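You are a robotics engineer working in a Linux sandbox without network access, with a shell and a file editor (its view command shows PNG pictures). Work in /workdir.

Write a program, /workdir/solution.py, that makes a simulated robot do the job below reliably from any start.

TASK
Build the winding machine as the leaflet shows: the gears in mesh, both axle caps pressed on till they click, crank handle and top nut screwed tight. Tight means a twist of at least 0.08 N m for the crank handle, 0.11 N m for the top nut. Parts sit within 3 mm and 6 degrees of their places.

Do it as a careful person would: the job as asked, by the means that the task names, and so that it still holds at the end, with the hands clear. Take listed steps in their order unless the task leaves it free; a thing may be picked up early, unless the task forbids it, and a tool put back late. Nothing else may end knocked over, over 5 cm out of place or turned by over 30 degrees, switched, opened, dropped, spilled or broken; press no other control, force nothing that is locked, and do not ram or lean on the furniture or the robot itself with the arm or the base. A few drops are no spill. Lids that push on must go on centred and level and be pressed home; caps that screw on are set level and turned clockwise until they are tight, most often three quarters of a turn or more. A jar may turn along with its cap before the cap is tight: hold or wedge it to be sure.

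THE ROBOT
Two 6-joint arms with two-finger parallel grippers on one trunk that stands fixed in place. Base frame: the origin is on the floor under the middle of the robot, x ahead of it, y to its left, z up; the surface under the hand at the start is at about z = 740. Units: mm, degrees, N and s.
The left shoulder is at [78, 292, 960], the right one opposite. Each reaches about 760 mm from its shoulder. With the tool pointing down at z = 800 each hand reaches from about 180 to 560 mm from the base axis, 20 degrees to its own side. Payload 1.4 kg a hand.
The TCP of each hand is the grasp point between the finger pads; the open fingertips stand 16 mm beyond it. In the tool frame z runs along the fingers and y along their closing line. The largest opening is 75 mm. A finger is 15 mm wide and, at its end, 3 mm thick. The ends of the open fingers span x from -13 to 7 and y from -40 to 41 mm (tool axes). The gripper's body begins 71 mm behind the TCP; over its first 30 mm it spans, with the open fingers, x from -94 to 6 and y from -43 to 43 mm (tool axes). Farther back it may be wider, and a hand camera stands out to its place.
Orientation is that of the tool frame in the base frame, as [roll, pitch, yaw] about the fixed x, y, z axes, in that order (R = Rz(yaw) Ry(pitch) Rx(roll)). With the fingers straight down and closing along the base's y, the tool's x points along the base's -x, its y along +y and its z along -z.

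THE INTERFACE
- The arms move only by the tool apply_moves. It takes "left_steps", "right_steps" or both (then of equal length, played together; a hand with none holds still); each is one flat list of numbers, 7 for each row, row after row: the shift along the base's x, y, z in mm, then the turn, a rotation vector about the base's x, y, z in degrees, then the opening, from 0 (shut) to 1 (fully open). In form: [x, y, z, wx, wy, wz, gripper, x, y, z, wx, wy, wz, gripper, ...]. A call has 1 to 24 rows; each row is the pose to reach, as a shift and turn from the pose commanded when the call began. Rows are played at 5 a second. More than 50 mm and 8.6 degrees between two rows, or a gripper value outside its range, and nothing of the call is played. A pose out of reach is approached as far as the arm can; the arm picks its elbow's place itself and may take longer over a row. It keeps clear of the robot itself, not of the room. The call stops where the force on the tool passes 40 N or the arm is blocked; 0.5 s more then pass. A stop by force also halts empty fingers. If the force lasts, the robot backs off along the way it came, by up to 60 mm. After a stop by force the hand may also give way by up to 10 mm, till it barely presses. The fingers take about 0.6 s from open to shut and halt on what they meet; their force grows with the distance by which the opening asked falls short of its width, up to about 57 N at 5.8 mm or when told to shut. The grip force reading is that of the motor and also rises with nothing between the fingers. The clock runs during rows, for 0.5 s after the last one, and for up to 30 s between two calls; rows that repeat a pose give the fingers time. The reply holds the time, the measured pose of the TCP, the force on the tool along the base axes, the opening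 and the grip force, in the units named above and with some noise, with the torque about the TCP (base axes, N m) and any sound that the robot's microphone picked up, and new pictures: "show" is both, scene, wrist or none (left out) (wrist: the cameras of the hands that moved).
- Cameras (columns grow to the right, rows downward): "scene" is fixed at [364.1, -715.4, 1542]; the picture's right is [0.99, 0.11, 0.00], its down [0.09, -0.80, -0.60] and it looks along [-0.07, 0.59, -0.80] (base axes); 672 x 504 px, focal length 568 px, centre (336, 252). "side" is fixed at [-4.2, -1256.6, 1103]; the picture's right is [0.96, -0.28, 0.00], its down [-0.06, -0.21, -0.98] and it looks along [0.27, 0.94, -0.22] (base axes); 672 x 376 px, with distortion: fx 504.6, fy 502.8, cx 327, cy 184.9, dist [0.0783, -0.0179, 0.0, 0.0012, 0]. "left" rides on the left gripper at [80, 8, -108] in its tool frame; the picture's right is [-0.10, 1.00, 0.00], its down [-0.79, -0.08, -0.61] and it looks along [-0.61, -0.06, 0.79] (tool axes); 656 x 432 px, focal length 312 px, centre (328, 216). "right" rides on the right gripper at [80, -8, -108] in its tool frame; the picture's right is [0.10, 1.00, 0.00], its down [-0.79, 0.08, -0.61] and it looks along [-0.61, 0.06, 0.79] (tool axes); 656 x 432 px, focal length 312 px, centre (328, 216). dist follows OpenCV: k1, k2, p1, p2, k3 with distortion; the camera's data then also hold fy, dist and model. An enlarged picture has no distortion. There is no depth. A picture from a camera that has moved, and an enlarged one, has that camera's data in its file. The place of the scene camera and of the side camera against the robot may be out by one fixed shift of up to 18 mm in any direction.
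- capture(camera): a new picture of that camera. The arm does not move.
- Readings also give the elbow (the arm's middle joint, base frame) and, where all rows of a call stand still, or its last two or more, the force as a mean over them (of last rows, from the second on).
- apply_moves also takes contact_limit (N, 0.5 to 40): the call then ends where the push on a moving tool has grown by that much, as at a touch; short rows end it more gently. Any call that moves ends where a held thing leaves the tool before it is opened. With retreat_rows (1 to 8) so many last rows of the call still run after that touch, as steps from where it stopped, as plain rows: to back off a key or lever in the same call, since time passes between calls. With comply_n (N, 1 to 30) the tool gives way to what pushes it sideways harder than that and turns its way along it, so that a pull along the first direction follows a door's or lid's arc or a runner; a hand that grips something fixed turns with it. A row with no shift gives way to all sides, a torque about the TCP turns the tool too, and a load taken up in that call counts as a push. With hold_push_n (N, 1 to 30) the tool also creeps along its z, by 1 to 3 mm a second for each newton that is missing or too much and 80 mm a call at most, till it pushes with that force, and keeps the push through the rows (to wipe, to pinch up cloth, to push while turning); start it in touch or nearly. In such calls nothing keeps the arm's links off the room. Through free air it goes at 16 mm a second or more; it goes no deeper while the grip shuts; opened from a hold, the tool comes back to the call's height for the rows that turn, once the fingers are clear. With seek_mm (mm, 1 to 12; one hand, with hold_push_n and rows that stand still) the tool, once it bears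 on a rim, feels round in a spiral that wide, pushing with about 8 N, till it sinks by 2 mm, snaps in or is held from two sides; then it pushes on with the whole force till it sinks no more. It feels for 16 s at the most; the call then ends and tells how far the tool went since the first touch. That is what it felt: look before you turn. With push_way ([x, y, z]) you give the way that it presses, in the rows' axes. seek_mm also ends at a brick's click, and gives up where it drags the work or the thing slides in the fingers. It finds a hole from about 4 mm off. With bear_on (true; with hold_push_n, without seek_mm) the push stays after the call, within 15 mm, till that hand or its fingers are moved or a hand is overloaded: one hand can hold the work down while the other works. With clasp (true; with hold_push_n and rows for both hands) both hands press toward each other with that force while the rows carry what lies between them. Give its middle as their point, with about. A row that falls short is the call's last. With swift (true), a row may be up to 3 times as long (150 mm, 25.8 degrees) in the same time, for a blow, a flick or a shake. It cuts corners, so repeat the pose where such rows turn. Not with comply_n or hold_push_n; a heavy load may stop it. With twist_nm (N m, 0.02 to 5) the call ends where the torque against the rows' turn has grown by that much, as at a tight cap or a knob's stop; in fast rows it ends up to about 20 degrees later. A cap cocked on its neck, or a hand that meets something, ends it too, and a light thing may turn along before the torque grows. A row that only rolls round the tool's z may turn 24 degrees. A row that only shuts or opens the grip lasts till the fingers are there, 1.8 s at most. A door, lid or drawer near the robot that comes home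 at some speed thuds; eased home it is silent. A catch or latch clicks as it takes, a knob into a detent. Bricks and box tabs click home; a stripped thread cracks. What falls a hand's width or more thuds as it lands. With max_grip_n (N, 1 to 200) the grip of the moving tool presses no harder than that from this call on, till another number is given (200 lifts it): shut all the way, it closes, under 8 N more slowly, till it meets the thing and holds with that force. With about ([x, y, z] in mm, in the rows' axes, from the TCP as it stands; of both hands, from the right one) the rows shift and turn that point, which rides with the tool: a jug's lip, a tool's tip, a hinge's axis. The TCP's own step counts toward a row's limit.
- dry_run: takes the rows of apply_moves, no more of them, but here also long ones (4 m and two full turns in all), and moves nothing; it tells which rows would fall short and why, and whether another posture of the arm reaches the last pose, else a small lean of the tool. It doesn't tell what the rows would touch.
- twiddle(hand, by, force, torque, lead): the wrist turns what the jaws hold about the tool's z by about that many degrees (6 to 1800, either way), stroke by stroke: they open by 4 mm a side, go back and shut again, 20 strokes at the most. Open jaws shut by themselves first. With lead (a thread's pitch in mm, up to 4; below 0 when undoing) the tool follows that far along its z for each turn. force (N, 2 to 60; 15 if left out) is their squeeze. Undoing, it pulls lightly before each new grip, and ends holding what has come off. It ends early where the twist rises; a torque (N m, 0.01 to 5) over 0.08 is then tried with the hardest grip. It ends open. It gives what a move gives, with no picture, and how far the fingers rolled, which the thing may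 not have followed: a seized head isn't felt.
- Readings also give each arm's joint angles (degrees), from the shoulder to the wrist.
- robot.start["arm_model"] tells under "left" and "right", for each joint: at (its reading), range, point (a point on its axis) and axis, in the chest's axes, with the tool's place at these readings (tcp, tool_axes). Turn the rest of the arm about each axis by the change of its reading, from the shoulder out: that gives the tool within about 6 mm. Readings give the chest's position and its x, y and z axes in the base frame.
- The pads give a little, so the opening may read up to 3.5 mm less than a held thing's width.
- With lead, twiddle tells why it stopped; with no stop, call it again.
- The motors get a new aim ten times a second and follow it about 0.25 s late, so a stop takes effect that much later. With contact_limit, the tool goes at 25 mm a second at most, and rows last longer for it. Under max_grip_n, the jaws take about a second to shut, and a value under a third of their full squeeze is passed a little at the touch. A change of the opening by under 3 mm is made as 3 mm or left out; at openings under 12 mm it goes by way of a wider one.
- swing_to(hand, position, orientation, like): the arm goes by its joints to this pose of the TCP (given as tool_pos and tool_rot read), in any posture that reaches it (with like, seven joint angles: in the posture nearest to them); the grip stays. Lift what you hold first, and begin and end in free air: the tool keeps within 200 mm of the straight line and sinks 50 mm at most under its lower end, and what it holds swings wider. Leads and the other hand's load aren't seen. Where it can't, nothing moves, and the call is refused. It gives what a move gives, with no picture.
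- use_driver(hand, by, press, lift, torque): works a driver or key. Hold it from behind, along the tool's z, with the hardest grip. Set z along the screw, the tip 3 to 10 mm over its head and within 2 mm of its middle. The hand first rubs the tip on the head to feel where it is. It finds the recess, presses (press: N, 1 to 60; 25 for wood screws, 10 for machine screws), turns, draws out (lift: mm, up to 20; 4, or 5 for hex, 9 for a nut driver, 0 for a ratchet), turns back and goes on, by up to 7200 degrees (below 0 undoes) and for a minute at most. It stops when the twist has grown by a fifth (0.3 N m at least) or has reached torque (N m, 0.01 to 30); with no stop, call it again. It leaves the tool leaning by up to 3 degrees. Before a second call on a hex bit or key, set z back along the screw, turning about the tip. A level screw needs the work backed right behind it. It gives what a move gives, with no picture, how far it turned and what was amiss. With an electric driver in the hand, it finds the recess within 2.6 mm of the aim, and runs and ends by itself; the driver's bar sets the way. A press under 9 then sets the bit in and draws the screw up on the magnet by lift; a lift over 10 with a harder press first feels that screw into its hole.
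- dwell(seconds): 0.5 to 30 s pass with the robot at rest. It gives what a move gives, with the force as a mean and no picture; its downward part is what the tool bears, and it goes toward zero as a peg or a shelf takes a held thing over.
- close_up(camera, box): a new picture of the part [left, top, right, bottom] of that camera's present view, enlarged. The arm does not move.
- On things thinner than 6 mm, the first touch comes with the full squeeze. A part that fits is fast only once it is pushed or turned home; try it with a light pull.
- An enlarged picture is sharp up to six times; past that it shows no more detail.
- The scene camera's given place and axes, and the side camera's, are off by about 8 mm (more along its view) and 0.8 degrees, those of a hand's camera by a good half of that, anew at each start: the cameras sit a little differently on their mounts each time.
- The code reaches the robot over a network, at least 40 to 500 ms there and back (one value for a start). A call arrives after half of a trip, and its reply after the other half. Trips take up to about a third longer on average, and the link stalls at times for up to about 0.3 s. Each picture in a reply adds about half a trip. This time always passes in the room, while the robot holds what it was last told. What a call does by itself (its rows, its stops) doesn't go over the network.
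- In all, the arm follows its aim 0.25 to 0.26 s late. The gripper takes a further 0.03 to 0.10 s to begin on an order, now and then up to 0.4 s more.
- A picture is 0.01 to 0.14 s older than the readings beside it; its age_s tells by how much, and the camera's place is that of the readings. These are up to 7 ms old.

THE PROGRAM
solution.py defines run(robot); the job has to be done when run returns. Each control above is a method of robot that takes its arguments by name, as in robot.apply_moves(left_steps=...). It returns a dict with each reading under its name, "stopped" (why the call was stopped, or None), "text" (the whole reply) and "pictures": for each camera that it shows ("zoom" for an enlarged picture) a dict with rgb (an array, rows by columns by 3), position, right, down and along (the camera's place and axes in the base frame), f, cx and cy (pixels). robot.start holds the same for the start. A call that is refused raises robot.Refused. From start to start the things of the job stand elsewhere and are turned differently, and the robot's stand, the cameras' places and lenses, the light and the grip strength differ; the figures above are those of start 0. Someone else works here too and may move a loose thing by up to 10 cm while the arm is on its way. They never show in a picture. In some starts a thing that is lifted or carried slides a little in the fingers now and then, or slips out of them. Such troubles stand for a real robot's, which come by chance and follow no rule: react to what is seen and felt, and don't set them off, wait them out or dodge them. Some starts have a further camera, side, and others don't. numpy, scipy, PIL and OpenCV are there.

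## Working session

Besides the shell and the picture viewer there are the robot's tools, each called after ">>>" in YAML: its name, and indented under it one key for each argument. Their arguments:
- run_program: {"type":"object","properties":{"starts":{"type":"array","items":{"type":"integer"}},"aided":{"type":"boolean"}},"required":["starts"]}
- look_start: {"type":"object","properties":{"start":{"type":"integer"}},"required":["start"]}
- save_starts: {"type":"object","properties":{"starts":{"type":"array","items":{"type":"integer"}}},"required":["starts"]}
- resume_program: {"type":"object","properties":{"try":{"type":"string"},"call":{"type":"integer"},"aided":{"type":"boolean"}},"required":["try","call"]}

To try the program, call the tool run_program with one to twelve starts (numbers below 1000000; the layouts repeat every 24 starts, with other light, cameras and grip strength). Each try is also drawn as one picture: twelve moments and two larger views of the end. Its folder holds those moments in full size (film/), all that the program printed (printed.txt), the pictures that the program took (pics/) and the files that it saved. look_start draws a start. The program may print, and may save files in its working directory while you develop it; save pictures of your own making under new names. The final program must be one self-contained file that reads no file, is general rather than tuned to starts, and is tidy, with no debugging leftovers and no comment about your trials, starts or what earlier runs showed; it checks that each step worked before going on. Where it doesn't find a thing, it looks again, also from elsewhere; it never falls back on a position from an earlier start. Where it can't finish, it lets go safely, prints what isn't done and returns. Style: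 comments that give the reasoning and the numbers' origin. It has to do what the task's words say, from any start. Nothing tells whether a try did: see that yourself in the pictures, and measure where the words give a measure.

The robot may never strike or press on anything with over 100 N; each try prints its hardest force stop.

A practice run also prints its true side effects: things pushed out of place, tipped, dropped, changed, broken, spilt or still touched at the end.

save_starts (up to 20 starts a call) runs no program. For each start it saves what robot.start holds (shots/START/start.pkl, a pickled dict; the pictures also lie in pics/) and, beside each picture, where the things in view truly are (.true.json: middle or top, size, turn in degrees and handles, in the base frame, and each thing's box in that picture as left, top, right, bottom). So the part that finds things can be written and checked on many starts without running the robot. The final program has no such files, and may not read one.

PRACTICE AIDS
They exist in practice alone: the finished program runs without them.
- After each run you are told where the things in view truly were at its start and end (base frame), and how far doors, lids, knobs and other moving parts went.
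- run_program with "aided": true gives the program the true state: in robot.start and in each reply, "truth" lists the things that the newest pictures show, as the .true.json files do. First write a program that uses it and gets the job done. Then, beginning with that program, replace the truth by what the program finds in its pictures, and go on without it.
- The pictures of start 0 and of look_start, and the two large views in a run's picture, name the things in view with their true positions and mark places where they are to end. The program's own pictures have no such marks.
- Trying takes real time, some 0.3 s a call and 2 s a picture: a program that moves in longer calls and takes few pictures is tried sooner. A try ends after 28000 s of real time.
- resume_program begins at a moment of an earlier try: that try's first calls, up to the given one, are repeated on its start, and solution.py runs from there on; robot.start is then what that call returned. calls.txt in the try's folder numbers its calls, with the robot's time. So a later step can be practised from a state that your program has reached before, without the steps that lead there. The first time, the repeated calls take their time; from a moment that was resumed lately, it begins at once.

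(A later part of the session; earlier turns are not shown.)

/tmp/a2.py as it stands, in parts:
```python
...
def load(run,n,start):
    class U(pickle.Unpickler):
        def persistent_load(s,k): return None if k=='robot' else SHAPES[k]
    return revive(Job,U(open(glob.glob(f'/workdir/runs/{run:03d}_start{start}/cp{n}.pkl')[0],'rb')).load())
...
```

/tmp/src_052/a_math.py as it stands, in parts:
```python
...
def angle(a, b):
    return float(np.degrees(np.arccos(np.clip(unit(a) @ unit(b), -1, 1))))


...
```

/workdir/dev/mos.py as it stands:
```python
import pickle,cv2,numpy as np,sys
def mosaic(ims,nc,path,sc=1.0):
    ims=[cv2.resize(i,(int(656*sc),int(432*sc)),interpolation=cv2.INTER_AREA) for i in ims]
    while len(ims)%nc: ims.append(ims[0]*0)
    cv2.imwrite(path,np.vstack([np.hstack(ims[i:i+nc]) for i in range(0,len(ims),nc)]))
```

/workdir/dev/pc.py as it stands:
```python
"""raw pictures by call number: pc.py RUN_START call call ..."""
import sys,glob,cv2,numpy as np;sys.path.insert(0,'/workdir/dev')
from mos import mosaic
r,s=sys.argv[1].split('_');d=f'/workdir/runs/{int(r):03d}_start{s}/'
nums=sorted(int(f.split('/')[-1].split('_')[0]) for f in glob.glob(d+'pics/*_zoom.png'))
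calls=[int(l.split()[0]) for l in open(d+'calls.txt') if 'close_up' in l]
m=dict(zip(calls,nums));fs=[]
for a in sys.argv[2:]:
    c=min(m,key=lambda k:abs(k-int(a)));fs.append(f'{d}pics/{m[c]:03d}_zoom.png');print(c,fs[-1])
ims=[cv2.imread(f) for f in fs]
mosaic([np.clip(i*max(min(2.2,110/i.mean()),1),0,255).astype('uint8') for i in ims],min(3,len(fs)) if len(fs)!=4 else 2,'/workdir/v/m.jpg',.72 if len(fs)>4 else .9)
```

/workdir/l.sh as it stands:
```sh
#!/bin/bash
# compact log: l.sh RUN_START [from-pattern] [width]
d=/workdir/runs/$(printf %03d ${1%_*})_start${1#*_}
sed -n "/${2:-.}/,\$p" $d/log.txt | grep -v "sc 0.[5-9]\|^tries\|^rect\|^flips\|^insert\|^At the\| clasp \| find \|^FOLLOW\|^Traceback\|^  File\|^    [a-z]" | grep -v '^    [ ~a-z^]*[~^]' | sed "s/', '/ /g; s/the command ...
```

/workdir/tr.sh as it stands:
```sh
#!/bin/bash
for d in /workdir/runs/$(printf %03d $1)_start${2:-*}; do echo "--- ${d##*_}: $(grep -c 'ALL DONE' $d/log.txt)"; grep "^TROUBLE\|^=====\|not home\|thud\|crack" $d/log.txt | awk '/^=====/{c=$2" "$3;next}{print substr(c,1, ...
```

>>> run_program:
  starts: [58,65,50,54,73,76,79,80,83,85,86,88]
  aided: true

```text
start 58: the program ran to its end; ended at 2322 s after 1278 calls; force stops 0; side effects: none; picture: runs/053_start58/film.png
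truly, at the start (base frame, mm): machine base middle [523.0, -115.0, 816.0], turned -178.0 degrees; large gear middle [577.0, -271.0, 757.0], turned 91.0 degrees; idler gear middle [423.0, -453.0, 756.0], turned -78.0 degrees; spindle gear middle [455.0, -293.0, 780.0], turned -153.0 degrees; yarn plate middle [717.0, 207.0, 754.0], turned -165.0 degrees; winding core middle [533.0, 343.0, 776.0], turned -126.0 degrees; yarn guide middle [644.0, 294.0, 801.0], turned -2.0 degrees; axle cap middle [432.0, -351.0, 753.0], turned 162.0 degrees; axle cap middle [496.0, -504.0, 750.0], turned 28.0 degrees; crank handle middle [678.0, -468.0, 755.0], turned -70.0 degrees; top nut middle [488.0, 120.0, 752.0], turned -1.0 degrees; machine parts board middle [582.0, 236.0, 751.0], turned -92.0 degrees; gear board middle [566.0, -385.0, 749.0], turned -90.0 degrees
truly, at the end (base frame, mm): machine base middle [520.0, -113.0, 816.0], turned -178.0 degrees; large gear middle [445.0, -116.0, 775.0], turned 44.0 degrees; idler gear middle [523.0, -114.0, 775.0], turned 118.0 degrees; spindle gear middle [566.0, -112.0, 798.0], turned -44.0 degrees; yarn plate middle [566.0, -112.0, 812.0], turned -42.0 degrees; winding core middle [566.0, -112.0, 850.0], turned -42.0 degrees; yarn guide middle [640.0, -110.0, 801.0], turned 2.0 degrees; axle cap middle [523.0, -113.0, 794.0], turned 135.0 degrees; axle cap middle [445.0, -116.0, 794.0], turned 111.0 degrees; crank handle middle [472.0, -90.0, 796.0], turned -140.0 degrees; top nut middle [566.0, -112.0, 890.0], turned 23.0 degrees; gear board middle [566.0, -385.0, 749.0], turned -90.0 degrees; machine parts board middle [582.0, 236.0, 751.0], turned -92.0 degrees
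truly, parts that move: light switch rocker turns from -7 (shut) to 7 (open) degrees: 7 at the start, 7 to 7 on the way, 7 at the end

start 65: the program ran to its end; ended at 2492 s after 1261 calls; force stops 0; side effects: none; picture: runs/053_start65/film.png
truly, at the start (base frame, mm): machine base middle [324.0, -83.0, 816.0], turned -178.0 degrees; large gear middle [432.0, -276.0, 757.0], turned -172.0 degrees; idler gear middle [219.0, -287.0, 756.0], turned 175.0 degrees; spindle gear middle [468.0, -455.0, 780.0], turned -44.0 degrees; yarn plate middle [250.0, 193.0, 754.0], turned -81.0 degrees; winding core middle [416.0, 287.0, 776.0], turned -94.0 degrees; yarn guide middle [424.0, 341.0, 801.0], turned 5.0 degrees; axle cap middle [207.0, -421.0, 747.0], turned 43.0 degrees; axle cap middle [365.0, -364.0, 753.0], turned 32.0 degrees; crank handle middle [185.0, -388.0, 749.0], turned 36.0 degrees; top nut middle [471.0, 336.0, 754.0], turned -85.0 degrees; machine parts board middle [369.0, 277.0, 751.0], turned -85.0 degrees; gear board middle [369.0, -371.0, 749.0], turned -89.0 degrees; machine leaflet middle [649.0, -112.0, 873.0], turned -90.0 degrees
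truly, at the end (base frame, mm): machine base middle [325.0, -82.0, 816.0], turned -177.0 degrees; large gear middle [250.0, -86.0, 775.0], turned -122.0 degrees; idler gear middle [329.0, -82.0, 775.0], turned 137.0 degrees; spindle gear middle [371.0, -79.0, 798.0], turned -156.0 degrees; yarn plate middle [371.0, -79.0, 812.0], turned 26.0 degrees; winding core middle [371.0, -79.0, 850.0], turned 26.0 degrees; yarn guide middle [444.0, -75.0, 801.0], turned -177.0 degrees; axle cap middle [250.0, -86.0, 793.0], turned 94.0 degrees; axle cap middle [328.0, -82.0, 794.0], turned 144.0 degrees; crank handle middle [230.0, -118.0, 796.0], turned -163.0 degrees; top nut middle [371.0, -79.0, 890.0], turned 157.0 degrees; gear board middle [369.0, -371.0, 749.0], turned -89.0 degrees; machine parts board middle [369.0, 277.0, 751.0], turned -85.0 degrees

start 50: the program ran to its end; ended at 2009 s after 1090 calls; force stops 0; side effects: none; picture: runs/053_start50/film.png
truly, at the start (base frame, mm): machine base middle [497.0, -49.0, 816.0], turned -70.0 degrees; large gear middle [616.0, -447.0, 757.0], turned 8.0 degrees; idler gear middle [345.0, -453.0, 756.0], turned -36.0 degrees; spindle gear middle [496.0, -259.0, 780.0], turned -12.0 degrees; yarn plate middle [517.0, 214.0, 754.0], turned 28.0 degrees; winding core middle [321.0, 201.0, 774.0], turned 137.0 degrees; yarn guide middle [510.0, 368.0, 801.0], turned 9.0 degrees; axle cap middle [377.0, -366.0, 753.0], turned 149.0 degrees; axle cap middle [361.0, -261.0, 753.0], turned 67.0 degrees; crank handle middle [602.0, -317.0, 755.0], turned 171.0 degrees; top nut middle [600.0, 365.0, 752.0], turned -90.0 degrees; gear board middle [478.0, -345.0, 749.0], turned -93.0 degrees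; machine parts board middle [460.0, 300.0, 751.0], turned -81.0 degrees
truly, at the end (base frame, mm): machine base middle [465.0, -57.0, 816.0], turned -83.0 degrees; large gear middle [474.0, -132.0, 775.0], turned 8.0 degrees; idler gear middle [465.0, -54.0, 775.0], turned -54.0 degrees; spindle gear middle [459.0, -11.0, 798.0], turned -42.0 degrees; yarn plate middle [459.0, -11.0, 812.0], turned -40.0 degrees; winding core middle [459.0, -11.0, 850.0], turned 50.0 degrees; yarn guide middle [450.0, 62.0, 801.0], turned -83.0 degrees; axle cap middle [474.0, -132.0, 794.0], turned 73.0 degrees; axle cap middle [465.0, -54.0, 794.0], turned 3.0 degrees; crank handle middle [512.0, -126.0, 796.0], turned -119.0 degrees; top nut middle [459.0, -12.0, 890.0], turned -132.0 degrees; gear board middle [478.0, -345.0, 749.0], turned -93.0 degrees; machine parts board middle [460.0, 300.0, 751.0], turned -81.0 degrees
truly, parts that move: light switch rocker turns from -7 (shut) to 7 (open) degrees: 7 at the start, 7 to 7 on the way, 7 at the end

start 54: the program ran to its end; ended at 1964 s after 1157 calls; force stops 0; side effects: none; picture: runs/053_start54/film.png
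truly, at the start (base frame, mm): machine base middle [440.0, -132.0, 816.0], turned 62.0 degrees; large gear middle [523.0, -387.0, 757.0], turned -89.0 degrees; idler gear middle [312.0, -357.0, 756.0], turned 165.0 degrees; spindle gear middle [344.0, -459.0, 780.0], turned 138.0 degrees; yarn plate middle [564.0, 129.0, 754.0], turned -115.0 degrees; winding core middle [511.0, 301.0, 774.0], turned -177.0 degrees; yarn guide middle [526.0, 235.0, 801.0], turned 0.0 degrees; axle cap middle [566.0, -559.0, 747.0], turned -73.0 degrees; axle cap middle [426.0, -552.0, 747.0], turned 175.0 degrees; crank handle middle [429.0, -385.0, 755.0], turned 148.0 degrees; top nut middle [418.0, 194.0, 754.0], turned -54.0 degrees; machine parts board middle [466.0, 175.0, 751.0], turned -90.0 degrees; gear board middle [459.0, -424.0, 749.0], turned -89.0 degrees
truly, at the end (base frame, mm): machine base middle [430.0, -127.0, 816.0], turned 65.0 degrees; large gear middle [462.0, -59.0, 775.0], turned 55.0 degrees; idler gear middle [428.0, -130.0, 775.0], turned 73.0 degrees; spindle gear middle [411.0, -169.0, 798.0], turned -77.0 degrees; yarn plate middle [411.0, -169.0, 812.0], turned -75.0 degrees; winding core middle [411.0, -169.0, 850.0], turned 105.0 degrees; yarn guide middle [380.0, -236.0, 801.0], turned 65.0 degrees; axle cap middle [429.0, -130.0, 794.0], turned -163.0 degrees; axle cap middle [462.0, -59.0, 794.0], turned -104.0 degrees; crank handle middle [484.0, -28.0, 796.0], turned -84.0 degrees; top nut middle [411.0, -169.0, 890.0], turned -48.0 degrees; gear board middle [459.0, -424.0, 749.0], turned -89.0 degrees; machine parts board middle [466.0, 175.0, 751.0], turned -90.0 degrees

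start 73: the program ran to its end; ended at 1703 s after 1073 calls; force stops 0; side effects: none; picture: runs/053_start73/film.png
truly, at the start (base frame, mm): machine base middle [460.0, 65.0, 816.0], turned 131.0 degrees; large gear middle [622.0, -218.0, 757.0], turned 85.0 degrees; idler gear middle [471.0, -143.0, 757.0], turned -126.0 degrees; spindle gear middle [408.0, -345.0, 778.0], turned -17.0 degrees; yarn plate middle [541.0, 300.0, 754.0], turned 169.0 degrees; winding core middle [428.0, 457.0, 776.0], turned 70.0 degrees; yarn guide middle [559.0, 449.0, 801.0], turned -4.0 degrees; axle cap middle [364.0, -130.0, 747.0], turned -92.0 degrees; axle cap middle [498.0, -265.0, 753.0], turned -175.0 degrees; crank handle middle [359.0, -292.0, 750.0], turned -162.0 degrees; top nut middle [669.0, 468.0, 748.0], turned -41.0 degrees; gear board middle [525.0, -227.0, 749.0], turned -92.0 degrees; machine parts board middle [495.0, 393.0, 751.0], turned -94.0 degrees
truly, at the end (base frame, mm): machine base middle [455.0, 68.0, 816.0], turned 131.0 degrees; large gear middle [407.0, 125.0, 775.0], turned 14.0 degrees; idler gear middle [457.0, 65.0, 775.0], turned 132.0 degrees; spindle gear middle [485.0, 33.0, 798.0], turned 58.0 degrees; yarn plate middle [485.0, 33.0, 812.0], turned 150.0 degrees; winding core middle [485.0, 33.0, 850.0], turned 60.0 degrees; yarn guide middle [533.0, -23.0, 801.0], turned -50.0 degrees; axle cap middle [457.0, 65.0, 794.0], turned -82.0 degrees; axle cap middle [406.0, 125.0, 794.0], turned 131.0 degrees; crank handle middle [443.0, 134.0, 796.0], turned 48.0 degrees; top nut middle [485.0, 33.0, 890.0], turned -91.0 degrees; machine parts board middle [495.0, 393.0, 751.0], turned -94.0 degrees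; gear board middle [525.0, -227.0, 749.0], turned -92.0 degrees
truly, parts that move: light switch rocker turns from -7 (shut) to 7 (open) degrees: 7 at the start, 7 to 7 on the way, 7 at the end

start 76: the program ran to its end; ended at 1788 s after 1033 calls; force stops 0; side effects: none; picture: runs/053_start76/film.png
truly, at the start (base frame, mm): machine base middle [430.0, -60.0, 816.0], turned 10.0 degrees; large gear middle [518.0, -289.0, 757.0], turned 89.0 degrees; idler gear middle [306.0, -352.0, 754.0], turned 164.0 degrees; spindle gear middle [630.0, -257.0, 777.0], turned -86.0 degrees; yarn plate middle [321.0, 386.0, 754.0], turned 76.0 degrees; winding core middle [535.0, 286.0, 776.0], turned -112.0 degrees; yarn guide middle [502.0, 378.0, 801.0], turned 9.0 degrees; axle cap middle [605.0, -387.0, 753.0], turned 118.0 degrees; axle cap middle [366.0, -413.0, 753.0], turned -14.0 degrees; crank handle middle [363.0, -300.0, 755.0], turned -109.0 degrees; top nut middle [314.0, 225.0, 751.0], turned 22.0 degrees; gear board middle [466.0, -335.0, 749.0], turned -90.0 degrees; machine parts board middle [453.0, 309.0, 751.0], turned -81.0 degrees
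truly, at the end (base frame, mm): machine base middle [429.0, -60.0, 816.0], turned 10.0 degrees; large gear middle [502.0, -46.0, 775.0], turned -157.0 degrees; idler gear middle [425.0, -60.0, 775.0], turned 14.0 degrees; spindle gear middle [383.0, -68.0, 798.0], turned 144.0 degrees; yarn plate middle [383.0, -68.0, 812.0], turned 146.0 degrees; winding core middle [383.0, -68.0, 850.0], turned 56.0 degrees; yarn guide middle [310.0, -81.0, 801.0], turned 11.0 degrees; axle cap middle [502.0, -47.0, 794.0], turned 178.0 degrees; axle cap middle [425.0, -61.0, 794.0], turned 37.0 degrees; crank handle middle [467.0, -61.0, 796.0], turned -24.0 degrees; top nut middle [384.0, -68.0, 890.0], turned 118.0 degrees; gear board middle [466.0, -335.0, 749.0], turned -90.0 degrees; machine parts board middle [453.0, 309.0, 751.0], turned -81.0 degrees
truly, parts that move: light switch rocker turns from -7 (shut) to 7 (open) degrees: 7 at the start, 7 to 7 on the way, 7 at the end

start 79: the program ran to its end; ended at 1796 s after 1012 calls; force stops 0; side effects: none; picture: runs/053_start79/film.png
truly, at the start (base frame, mm): machine base middle [436.0, -110.0, 816.0], turned -99.0 degrees; large gear middle [532.0, -392.0, 757.0], turned 73.0 degrees; idler gear middle [306.0, -503.0, 756.0], turned -33.0 degrees; spindle gear middle [335.0, -386.0, 780.0], turned -49.0 degrees; yarn plate middle [599.0, 233.0, 754.0], turned 72.0 degrees; winding core middle [303.0, 141.0, 773.0], turned -83.0 degrees; yarn guide middle [520.0, 236.0, 801.0], turned 0.0 degrees; axle cap middle [388.0, -456.0, 753.0], turned 167.0 degrees; axle cap middle [493.0, -553.0, 750.0], turned -26.0 degrees; crank handle middle [390.0, -293.0, 749.0], turned -115.0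 degrees; top nut middle [453.0, 293.0, 752.0], turned 31.0 degrees; machine parts board middle [460.0, 176.0, 751.0], turned -90.0 degrees; gear board middle [452.0, -434.0, 749.0], turned -91.0 degrees
truly, at the end (base frame, mm): machine base middle [437.0, -109.0, 816.0], turned -99.0 degrees; large gear middle [425.0, -183.0, 775.0], turned -149.0 degrees; idler gear middle [438.0, -105.0, 775.0], turned 180.0 degrees; spindle gear middle [444.0, -63.0, 798.0], turned 59.0 degrees; yarn plate middle [444.0, -63.0, 812.0], turned 61.0 degrees; winding core middle [444.0, -63.0, 850.0], turned -119.0 degrees; yarn guide middle [455.0, 10.0, 801.0], turned 81.0 degrees; axle cap middle [437.0, -105.0, 794.0], turned 139.0 degrees; axle cap middle [425.0, -183.0, 794.0], turned 58.0 degrees; crank handle middle [393.0, -202.0, 796.0], turned 28.0 degrees; top nut middle [444.0, -63.0, 890.0], turned -63.0 degrees; gear board middle [452.0, -434.0, 749.0], turned -91.0 degrees; machine parts board middle [460.0, 176.0, 751.0], turned -90.0 degrees
truly, parts that move: light switch rocker turns from -7 (shut) to 7 (open) degrees: 7 at the start, 7 to 7 on the way, 7 at the end

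start 80: the program ran to its end; ended at 1909 s after 1044 calls; force stops 0; side effects: none; picture: runs/053_start80/film.png
truly, at the start (base frame, mm): machine base middle [395.0, -118.0, 816.0], turned -9.0 degrees; large gear middle [476.0, -304.0, 757.0], turned -35.0 degrees; idler gear middle [338.0, -274.0, 757.0], turned -14.0 degrees; spindle gear middle [467.0, -486.0, 778.0], turned -57.0 degrees; yarn plate middle [374.0, 187.0, 754.0], turned -106.0 degrees; winding core middle [573.0, 281.0, 770.0], turned 117.0 degrees; yarn guide middle [441.0, 285.0, 801.0], turned 10.0 degrees; axle cap middle [271.0, -336.0, 750.0], turned 118.0 degrees; axle cap middle [567.0, -427.0, 750.0], turned -132.0 degrees; crank handle middle [241.0, -409.0, 749.0], turned -180.0 degrees; top nut middle [260.0, 196.0, 754.0], turned 105.0 degrees; machine parts board middle [392.0, 215.0, 751.0], turned -80.0 degrees; gear board middle [419.0, -362.0, 749.0], turned -89.0 degrees; machine leaflet middle [678.0, -62.0, 873.0], turned -91.0 degrees
truly, at the end (base frame, mm): machine base middle [395.0, -120.0, 816.0], turned -9.0 degrees; large gear middle [469.0, -132.0, 775.0], turned -177.0 degrees; idler gear middle [392.0, -119.0, 775.0], turned -117.0 degrees; spindle gear middle [349.0, -112.0, 798.0], turned 62.0 degrees; yarn plate middle [349.0, -112.0, 812.0], turned -26.0 degrees; winding core middle [349.0, -112.0, 850.0], turned 154.0 degrees; yarn guide middle [277.0, -100.0, 801.0], turned -10.0 degrees; axle cap middle [392.0, -119.0, 794.0], turned 61.0 degrees; axle cap middle [469.0, -132.0, 794.0], turned -125.0 degrees; crank handle middle [431.0, -133.0, 796.0], turned 172.0 degrees; top nut middle [350.0, -112.0, 890.0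], turned 65.0 degrees; gear board middle [419.0, -362.0, 749.0], turned -89.0 degrees; machine parts board middle [392.0, 215.0, 751.0], turned -80.0 degrees
truly, parts that move: light switch rocker turns from -7 (shut) to 7 (open) degrees: 7 at the start, 7 to 7 on the way, 7 at the end

start 83: the program ran to its end; ended at 1741 s after 978 calls; force stops 0; side effects: none; picture: runs/053_start83/film.png
truly, at the start (base frame, mm): machine base middle [377.0, -55.0, 816.0], turned -161.0 degrees; large gear middle [488.0, -333.0, 757.0], turned -89.0 degrees; idler gear middle [363.0, -347.0, 757.0], turned -139.0 degrees; spindle gear middle [339.0, -462.0, 780.0], turned -27.0 degrees; yarn plate middle [406.0, 157.0, 754.0], turned 130.0 degrees; winding core middle [297.0, 255.0, 776.0], turned 97.0 degrees; yarn guide middle [467.0, 279.0, 801.0], turned -19.0 degrees; axle cap middle [259.0, -359.0, 747.0], turned 17.0 degrees; axle cap middle [552.0, -422.0, 753.0], turned -130.0 degrees; crank handle middle [284.0, -322.0, 755.0], turned -95.0 degrees; top nut middle [386.0, 289.0, 754.0], turned 152.0 degrees; machine parts board middle [391.0, 242.0, 751.0], turned -109.0 degrees; gear board middle [424.0, -370.0, 749.0], turned -89.0 degrees; machine leaflet middle [699.0, -49.0, 873.0], turned -90.0 degrees
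truly, at the end (base frame, mm): machine base middle [376.0, -58.0, 816.0], turned -158.0 degrees; large gear middle [306.0, -86.0, 775.0], turned -161.0 degrees; idler gear middle [379.0, -57.0, 775.0], turned 38.0 degrees; spindle gear middle [418.0, -40.0, 798.0], turned 171.0 degrees; yarn plate middle [418.0, -40.0, 812.0], turned -97.0 degrees; winding core middle [418.0, -41.0, 850.0], turned 173.0 degrees; yarn guide middle [487.0, -13.0, 801.0], turned -158.0 degrees; axle cap middle [379.0, -57.0, 794.0], turned -170.0 degrees; axle cap middle [306.0, -86.0, 794.0], turned -73.0 degrees; crank handle middle [270.0, -99.0, 796.0], turned -84.0 degrees; top nut middle [418.0, -41.0, 890.0], turned 145.0 degrees; gear board middle [424.0, -370.0, 749.0], turned -89.0 degrees; machine parts board middle [391.0, 242.0, 751.0], turned -109.0 degrees

start 85: the program ran to its end; ended at 1959 s after 1049 calls; force stops 0; side effects: none; picture: runs/053_start85/film.png
truly, at the start (base frame, mm): machine base middle [384.0, -54.0, 816.0], turned -1.0 degrees; large gear middle [478.0, -255.0, 757.0], turned 177.0 degrees; idler gear middle [275.0, -346.0, 757.0], turned -11.0 degrees; spindle gear middle [266.0, -227.0, 780.0], turned -68.0 degrees; yarn plate middle [366.0, 186.0, 754.0], turned -43.0 degrees; winding core middle [575.0, 349.0, 770.0], turned -83.0 degrees; yarn guide middle [462.0, 314.0, 801.0], turned -2.0 degrees; axle cap middle [396.0, -436.0, 750.0], turned 167.0 degrees; axle cap middle [440.0, -366.0, 753.0], turned -93.0 degrees; crank handle middle [555.0, -417.0, 749.0], turned 165.0 degrees; top nut middle [267.0, 229.0, 754.0], turned 136.0 degrees; machine parts board middle [400.0, 256.0, 751.0], turned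 -92.0 degrees; gear board middle [395.0, -318.0, 749.0], turned -94.0 degrees; machine leaflet middle [659.0, -14.0, 873.0], turned -89.0 degrees
truly, at the end (base frame, mm): machine base middle [385.0, -69.0, 816.0], turned -6.0 degrees; large gear middle [459.0, -77.0, 775.0], turned 152.0 degrees; idler gear middle [381.0, -68.0, 775.0], turned -60.0 degrees; spindle gear middle [339.0, -64.0, 798.0], turned -65.0 degrees; yarn plate middle [339.0, -64.0, 812.0], turned -63.0 degrees; winding core middle [339.0, -64.0, 850.0], turned -153.0 degrees; yarn guide middle [266.0, -56.0, 801.0], turned 173.0 degrees; axle cap middle [381.0, -68.0, 794.0], turned -118.0 degrees; axle cap middle [459.0, -77.0, 794.0], turned -112.0 degrees; crank handle middle [426.0, -59.0, 796.0], turned 114.0 degrees; top nut middle [339.0, -64.0, 890.0], turned 100.0 degrees; gear board middle [395.0, -318.0, 749.0], turned -94.0 degrees; machine parts board middle [400.0, 256.0, 751.0], turned -92.0 degrees
truly, parts that move: light switch rocker turns from -7 (shut) to 7 (open) degrees: 7 at the start, 7 to 7 on the way, 7 at the end

start 86: the program ran to its end; ended at 1800 s after 1011 calls; force stops 0; side effects: none; picture: runs/053_start86/film.png
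truly, at the start (base frame, mm): machine base middle [451.0, 16.0, 816.0], turned -30.0 degrees; large gear middle [616.0, -287.0, 757.0], turned -90.0 degrees; idler gear middle [323.0, -345.0, 755.0], turned 164.0 degrees; spindle gear middle [306.0, -175.0, 774.0], turned -62.0 degrees; yarn plate middle [583.0, 358.0, 753.0], turned 90.0 degrees; winding core middle [369.0, 331.0, 776.0], turned 89.0 degrees; yarn guide middle [493.0, 370.0, 801.0], turned -9.0 degrees; axle cap middle [393.0, -325.0, 753.0], turned 177.0 degrees; axle cap middle [395.0, -394.0, 753.0], turned -166.0 degrees; crank handle middle [625.0, -389.0, 750.0], turned 176.0 degrees; top nut middle [388.0, 422.0, 754.0], turned -84.0 degrees; machine parts board middle [424.0, 320.0, 751.0], turned -99.0 degrees; gear board middle [477.0, -287.0, 749.0], turned -90.0 degrees
truly, at the end (base frame, mm): machine base middle [446.0, 13.0, 816.0], turned -32.0 degrees; large gear middle [509.0, -27.0, 775.0], turned 145.0 degrees; idler gear middle [443.0, 16.0, 775.0], turned 4.0 degrees; spindle gear middle [406.0, 38.0, 798.0], turned 89.0 degrees; yarn plate middle [406.0, 38.0, 812.0], turned -179.0 degrees; winding core middle [406.0, 38.0, 850.0], turned -179.0 degrees; yarn guide middle [345.0, 78.0, 801.0], turned 147.0 degrees; axle cap middle [443.0, 15.0, 794.0], turned -176.0 degrees; axle cap middle [509.0, -27.0, 794.0], turned -112.0 degrees; crank handle middle [477.0, -5.0, 796.0], turned 38.0 degrees; top nut middle [407.0, 38.0, 890.0], turned -167.0 degrees; machine parts board middle [424.0, 320.0, 751.0], turned -99.0 degrees; gear board middle [476.0, -287.0, 749.0], turned -90.0 degrees

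start 88: the program ran to its end; ended at 1593 s after 986 calls; force stops 0; side effects: none; picture: runs/053_start88/film.png
truly, at the start (base frame, mm): machine base middle [401.0, -110.0, 816.0], turned 51.0 degrees; large gear middle [524.0, -367.0, 757.0], turned -157.0 degrees; idler gear middle [364.0, -411.0, 757.0], turned 156.0 degrees; spindle gear middle [308.0, -528.0, 778.0], turned 169.0 degrees; yarn plate middle [429.0, 170.0, 754.0], turned -63.0 degrees; winding core middle [307.0, 184.0, 770.0], turned -140.0 degrees; yarn guide middle [532.0, 235.0, 801.0], turned 0.0 degrees; axle cap middle [548.0, -532.0, 753.0], turned 137.0 degrees; axle cap middle [617.0, -476.0, 747.0], turned 173.0 degrees; crank handle middle [586.0, -521.0, 755.0], turned 129.0 degrees; top nut middle [387.0, 262.0, 754.0], turned -148.0 degrees; machine parts board middle [471.0, 175.0, 751.0], turned -90.0 degrees; gear board middle [452.0, -463.0, 749.0], turned -83.0 degrees
truly, at the end (base frame, mm): machine base middle [394.0, -102.0, 816.0], turned 48.0 degrees; large gear middle [444.0, -46.0, 775.0], turned 37.0 degrees; idler gear middle [392.0, -104.0, 775.0], turned 60.0 degrees; spindle gear middle [364.0, -136.0, 798.0], turned -68.0 degrees; yarn plate middle [364.0, -136.0, 812.0], turned 24.0 degrees; winding core middle [364.0, -136.0, 850.0], turned -66.0 degrees; yarn guide middle [315.0, -191.0, 801.0], turned 48.0 degrees; axle cap middle [444.0, -46.0, 794.0], turned 146.0 degrees; axle cap middle [392.0, -104.0, 794.0], turned 151.0 degrees; crank handle middle [475.0, -23.0, 796.0], turned -180.0 degrees; top nut middle [364.0, -136.0, 890.0], turned -151.0 degrees; gear board middle [452.0, -463.0, 749.0], turned -83.0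 degrees; machine parts board middle [471.0, 175.0, 751.0], turned -90.0 degrees
truly, parts that move: light switch rocker turns from -7 (shut) to 7 (open) degrees: 7 at the start, 7 to 7 on the way, 7 at the end
```

```bash
cd /workdir; N=7 W=150 ./tr.sh 53; cat /tmp/tight.py | head -20; python3 /tmp/tight.py 53 | cut -c1-200
```

```text
--- start50: 1
crank han|985 the base is not where it was ['build tighten_handle surround see_base see']
--- start54: 1
--- start58: 1
top nut|639 the top nut can't be brought to its place in this grasp ['build put_nut bring']
top nut|651 the top nut can't be brought to its place in this grasp ['build put_nut bring']
--- start65: 1
|150 the crank handle is not to be seen ['prepare survey find']
crank han|833 the crank handle is not to be seen ['build obtain find']
--- start73: 1
crank han|962 the left arm fell 25 mm short ['build tighten_handle wind turn
--- start76: 1
--- start79: 1
large gea|217 the large gear is not where it was ['build obtain take see']
--- start80: 1
yarn plat|370 the yarn plate is not where it was ['build obtain take see']
--- start83: 1
--- start85: 1
crank han|963 the right arm fell 26 mm short ['build tighten_handle wind turn
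--- start86: 1
--- start88: 1
import sys,glob,re
for d in sorted(glob.glob(f'/workdir/runs/{int(sys.argv[1]):03d}_start*')):
    L=open(d+'/log.txt').read().split('\n');out=[];rel=None;rows=[]
    for l in L:
        if l.startswith('rel'): rel=float(l.split()[1])
        elif l.startswith('wind') and rel is not None: p=l.split();rows.append((rel,float(p[2]),float(p[4])));rel=None
        elif l.startswith('stroke') and rows: rows.append(None)
    if not rows: continue
    end=[r for r in rows if r][-1][0]
    print(d[-2:],'H',' '.join('|' if r is None else f'{(r[0]-end+90)%360-90:.0f}:{r[1]*1000:.0f}'+('s' if r[2]>7 else '') for r in rows[-13:]))
    n=[(int(l.split()[1]),float(l.split()[2])) for l in L if l.startswith('nutyaw')]
    print('   N',' '.join(f'{b[0]}:{(a[1]-b[1]+30)%360-30:.0f}' for a,b in list(zip(n,n[1:]))[-7:]))Traceback (most recent call last):
  File "/tmp/tight.py", line 6, in <module>
    elif l.startswith('wind') and rel is not None: p=l.split();rows.append((rel,float(p[2]),float(p[4])));rel=None
                                                                                            ~~~~~^^^^^^
ValueError: could not convert string to float: 'False'
```

```bash
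cd /workdir; sed -i "s/float(p\[4\])));rel/9*(p[4]=='True')));rel/" /tmp/tight.py; cp /tmp/tight.py dev/; python3 /tmp/tight.py 53 | grep " H " | cut -c1-200;  sed -n '/===== crank handle/,/===== yarn guide/p' runs/053_start50/log.txt | grep -v "^tries\|^rect\|^flips\|k handle f\|^rel" | awk '/^wind/{if($2>1400)p=1} p' | cut -c1-110 | head -40; grep "TRUE" runs/053_start50/log.txt | sed 's/.*base \[/[/' | tr '\n' ' '
```

```text
50 H 0:29 -1:28 -1:24s | | 0:43 -1:51 0:59 -1:77 -1:94 -1:99 -1:92 0:87
54 H 45:17 25:20 13:40 6:48 3:59 | 0:48 1:102 | 0:56 1:71 0:82 0:96s
58 H 21:10 7:39 -1:35 -1:59 | -1:42 0:49 -1:61s | -1:73 0:71 0:65 0:69
65 H 108:8 89:12 69:12 50:15 30:-7 18:43 12:50 5:81 1:99s | 1:52 1:71 0:101
73 H 0:40 0:66 0:79 | 0:37 0:59 0:92 | 0:41 0:46 0:63 0:78 0:89s
76 H 77:22 58:-0 38:3 19:11 9:52 0:61 0:88 0:84 0:95 0:129 | 0:61 0:110
79 H 22:14 16:39 | 13:46 5:63 0:63 1:71 1:92s | 1:57 1:66 0:83 0:107
80 H 13:36 | 13:65 6:74 1:78 1:88 | 1:43 1:40 1:56 1:68 1:90 0:106
83 H 7:38 1:48 0:46 | 0:86 -1:88 0:93 0:98s | 0:66 0:77 -1:80 0:79
85 H | 11:53 2:54 0:60 0:80 0:115 | 0:36 0:50 0:63 0:85 0:78 0:64s
86 H 54:9 34:19 19:26 7:80 | 7:32 0:105 | 0:41 0:68 0:64 0:78 0:89s
88 H 49:-11 28:7 18:47 11:51 3:81 | 2:79 0:103 | 0:76 1:63 0:63 0:84
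wind 1420 0.020 2.5 False 0.18
wind 1440 0.038 6.1 False 0.28
stroke right 160 25.000000000245844
   940 r base     f714 sc 0.78 d [-0.4  0.1 -0.   0.  -0.  -0.1] 0.2s
   949 r base     f577 sc 0.88 d [-0.3  0.5 -0.2 -0.  -0.1 -0.1] 0.2s
wind 1460 0.054 10.2 False 0.23
   952 r base     f579 sc 0.29 0.89 d [ 2.9 -0.1 -1.6  0.1 -1.5  0.7] 0.7s
wind 1470 0.064 10.6 False 0.2
   955 r base     f583 sc 0.19 0.84 d [ 2.9 -0.4 -1.7  0.1 -1.6  0.7] 0.7s
wind 1480 0.050 10.3 True 0.22
stroke right 160 25.00000000024583
   962 r base     f619 sc 0.93 d [-0.9 -0.1  0.  -0.  -0.  -0.1] 0.4s
wind 1500 0.032 4.1 False 0.22
wind 1520 0.029 6.7 False 0.24
wind 1540 0.028 9.5 False 0.35
   977 r base     f619 sc 0.01 0.11 0.04 d [0. 0. 0. 0. 0. 0.] FAILED
wind 1560 0.024 12.9 True 0.35
stroke right 60 25.00000000024583
   984 r base     f661 sc 0.07 0.13 0.11 d [0. 0. 0. 0. 0. 0.] FAILED
   985 r base     f385 sc 0.14 0.24 0.16 d [0. 0. 0. 0. 0. 0.] FAILED
TROUBLE 985 the base is not where it was ['build:129', 'tighten_handle:331', 'surround:263', 'see_base:97', 's
At the crank handle: the base is not where it was.
   995 r base     f528 sc 0.87 d [-0.2  0.4 -0.5 -0.1  0.   0. ] 0.5s
   997 r base     f475 sc 0.85 d [ 2.   0.4  0.2 -0.   0.2 -0. ] 0.2s
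   999 r base     f1380 sc 0.55 0.02 0.02 d [ 0.  -0.2  0.2  0.   0.   0. ] 1.1s
stroke right 140 25.000000000245752
   1003 r base     f690 sc 0.97 d [ 1.3  0.1  0.5 -0.   0.2 -0. ] 0.2s
wind 1580 0.043 6.1 False 0.13
   1014 r base     f572 sc 0.19 0.21 0.19 d [0. 0. 0. 0. 0. 0.] FAILED
wind 1590 0.051 7.6 False 0.2
   1017 r base     f622 sc 0.17 0.19 0.16 d [0. 0. 0. 0. 0. 0.] FAILED
wind 1600 0.059 10.8 False 0.23
   1020 r base     f604 sc 0.16 0.72 d [ 2.9  1.3  1.9 -0.  -0.   0. ] 0.8s
wind 1610 0.077 14.3 False 0.24
   1023 r base     f573 sc 0.78 d [ 0.2  0.  -0.1 -0.  -0.   0.1] 0.3s
wind 1620 0.094 16.4 False 0.32
   1026 r base     f563 sc 0.83 d [ 0.3 -0.1 -0.1  0.  -0.1  0.1] 0.2s
wind 1630 0.099 18.5 False 0.32
   1029 r base     f550 sc 0.71 0.90 d [ 1.6 -0.5 -1.4  0.1 -0.7  0.4] 0.7s
wind 1640 0.092 19.4 False 0.27
[497.0, -49.0] -70.0 0 [497.0, -49.0] -70.0 0 [497.0, -49.0] -70.0 0 [497.0, -49.0] -70.0 0 [497.0, -49.0] -70.0 0 [497.0, -49.0] -70.0 0 [497.0, -49.0] -70.0 0 [494.0, -47.0] -69.0 0 [465.0, -57.0] -83.0 0 [465.0, -57.0] -83.0 0 
```

```bash
cd /workdir; ./l.sh 53_58 "===== top nut" 120 | head -16; python3 - <<'E'
import pickle,sys;sys.path.insert(0,'dev')
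from rig import *
L=pickle.load(open('runs/053_start58/log.pkl','rb'))
for e in L:
    if e['name']=='top nut' and 610<e['n']<655:
        t=e['cam']@e['tool'];print(e['n'],e['hand'],e['held'],'lean',round(angle(t[:3,2],-UP)),'local',(inv(t)@e['W'])[:3,3],(inv(t)@e['W'])[:3,2],round(e['score'],2))
E
sed -n '/===== crank handle/,/ take /p' runs/053_start65/printed.txt runs/053_start65/log.txt | grep -v "sc 0.[5-9]" | cut -c1-170 | head -14
```

```text
===== top nut
 639 take left top nut 25.5 -> 1.00
TROUBLE 639 the top nut can't be brought to its place in this grasp ['build:127 put_nut:223 bring:265']
TROUBLE 651 the top nut can't be brought to its place in this grasp ['build:127 put_nut:223 bring:265']
spots [2.7] [371.23  10.98 758.51]
 670 set_down left -> 
 698 take right top nut 25.5 -> 1.00
 703 bring right 40.0 -> 
 721 ease right 10.5 -> 
rose 3.861052670832237
rose 5.30894584167379
 733 leave right 35.0 -> 7.43
stroke right 80 35.000000000163666
turned 0 7.22 [-0.01, -0.05, -0.03]
nutyaw 80 84.0
turned 80 6.55 [0.0, -0.03, -0.07]
626 left False lean 5 local [-19.     1.2  163.01] [-0.2  -0.37 -0.91] 0.63
629 left False lean 27 local [22.09 -2.37 48.59] [-0.76  0.   -0.65] 0.64
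632 left False lean 28 local [18.36 -1.59 35.82] [-0.77  0.   -0.64] 0.6
634 left False lean 28 local [11.83 -2.63 22.61] [-0.77  0.01 -0.64] 0.62
639 left True lean 27 local [ 8.28 -0.2  18.95] [-0.75  0.   -0.66] 0.62
645 left True lean 27 local [ 8.2  -0.21 19.05] [-0.75  0.   -0.66] 0.61
===== crank handle
insert [0.03 0.03 0.34]
tries [('handle', 84, 0.34, 164, np.float64(0.7)), ('handle', 96, 0.28, 190, np.float64(0.69)), ('handle', 0, 0.31, 184, np.float64(0.64))]
tries [('handle', 96, 0.37, 151, np.float64(0.76)), ('handle', 84, 0.4, 121, np.float64(0.73)), (' guide', 90, 0.4, 144, np.float64(0.56))]
tries [(' guide', 90, 0.31, 176, np.float64(0.7)), ('handle', 96, 0.29, 151, np.float64(0.61)), ('handle', 84, 0.36, 137, np.float64(0.61))]
TROUBLE 833 the crank handle is not to be seen ['build:127', 'obtain:224', 'find:324']
At the crank handle: the crank handle is not to be seen.
rect base 0.6156019 [328. -72.] 0.0
flips [(0.22, -0.06), (0.77, 0.89)]
insert [0.03 0.03 0.34]
tries [('handle', 84, 0.7, 247, np.float64(0.87)), ('handle', 96, 0.7, 246, np.float64(0.88)), (' guide', 0, 0.26, 308, np.float64(0.77))]
 901 find crank handle -> 
 911 clasp right crank handle 16.7 -> 
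   915 r k handle f718 sc 0.37 0.73 d [ 0.5 -4.2 -0.6 -1.  -0.3  0.7] 0.3s
```

```bash
cd /workdir; python3 - <<'E'
L=[l.split() for l in open('/workdir/runs/053_start65/calls.txt')]
print([int(a[0]) for p,a in zip(L,L[1:]) if a[-1]=='close_up'==p[-1] and 700<int(a[0])<905])
E

```

```text
[745, 800, 818, 819, 843, 846, 850, 854, 901]
```

```bash
cd /workdir; python3 dev/pc.py 53_65 745 800 818 819 901 899
```

```text
745 /workdir/runs/053_start65/pics/805_zoom.png
800 /workdir/runs/053_start65/pics/861_zoom.png
818 /workdir/runs/053_start65/pics/879_zoom.png
819 /workdir/runs/053_start65/pics/880_zoom.png
901 /workdir/runs/053_start65/pics/964_zoom.png
898 /workdir/runs/053_start65/pics/961_zoom.png
```

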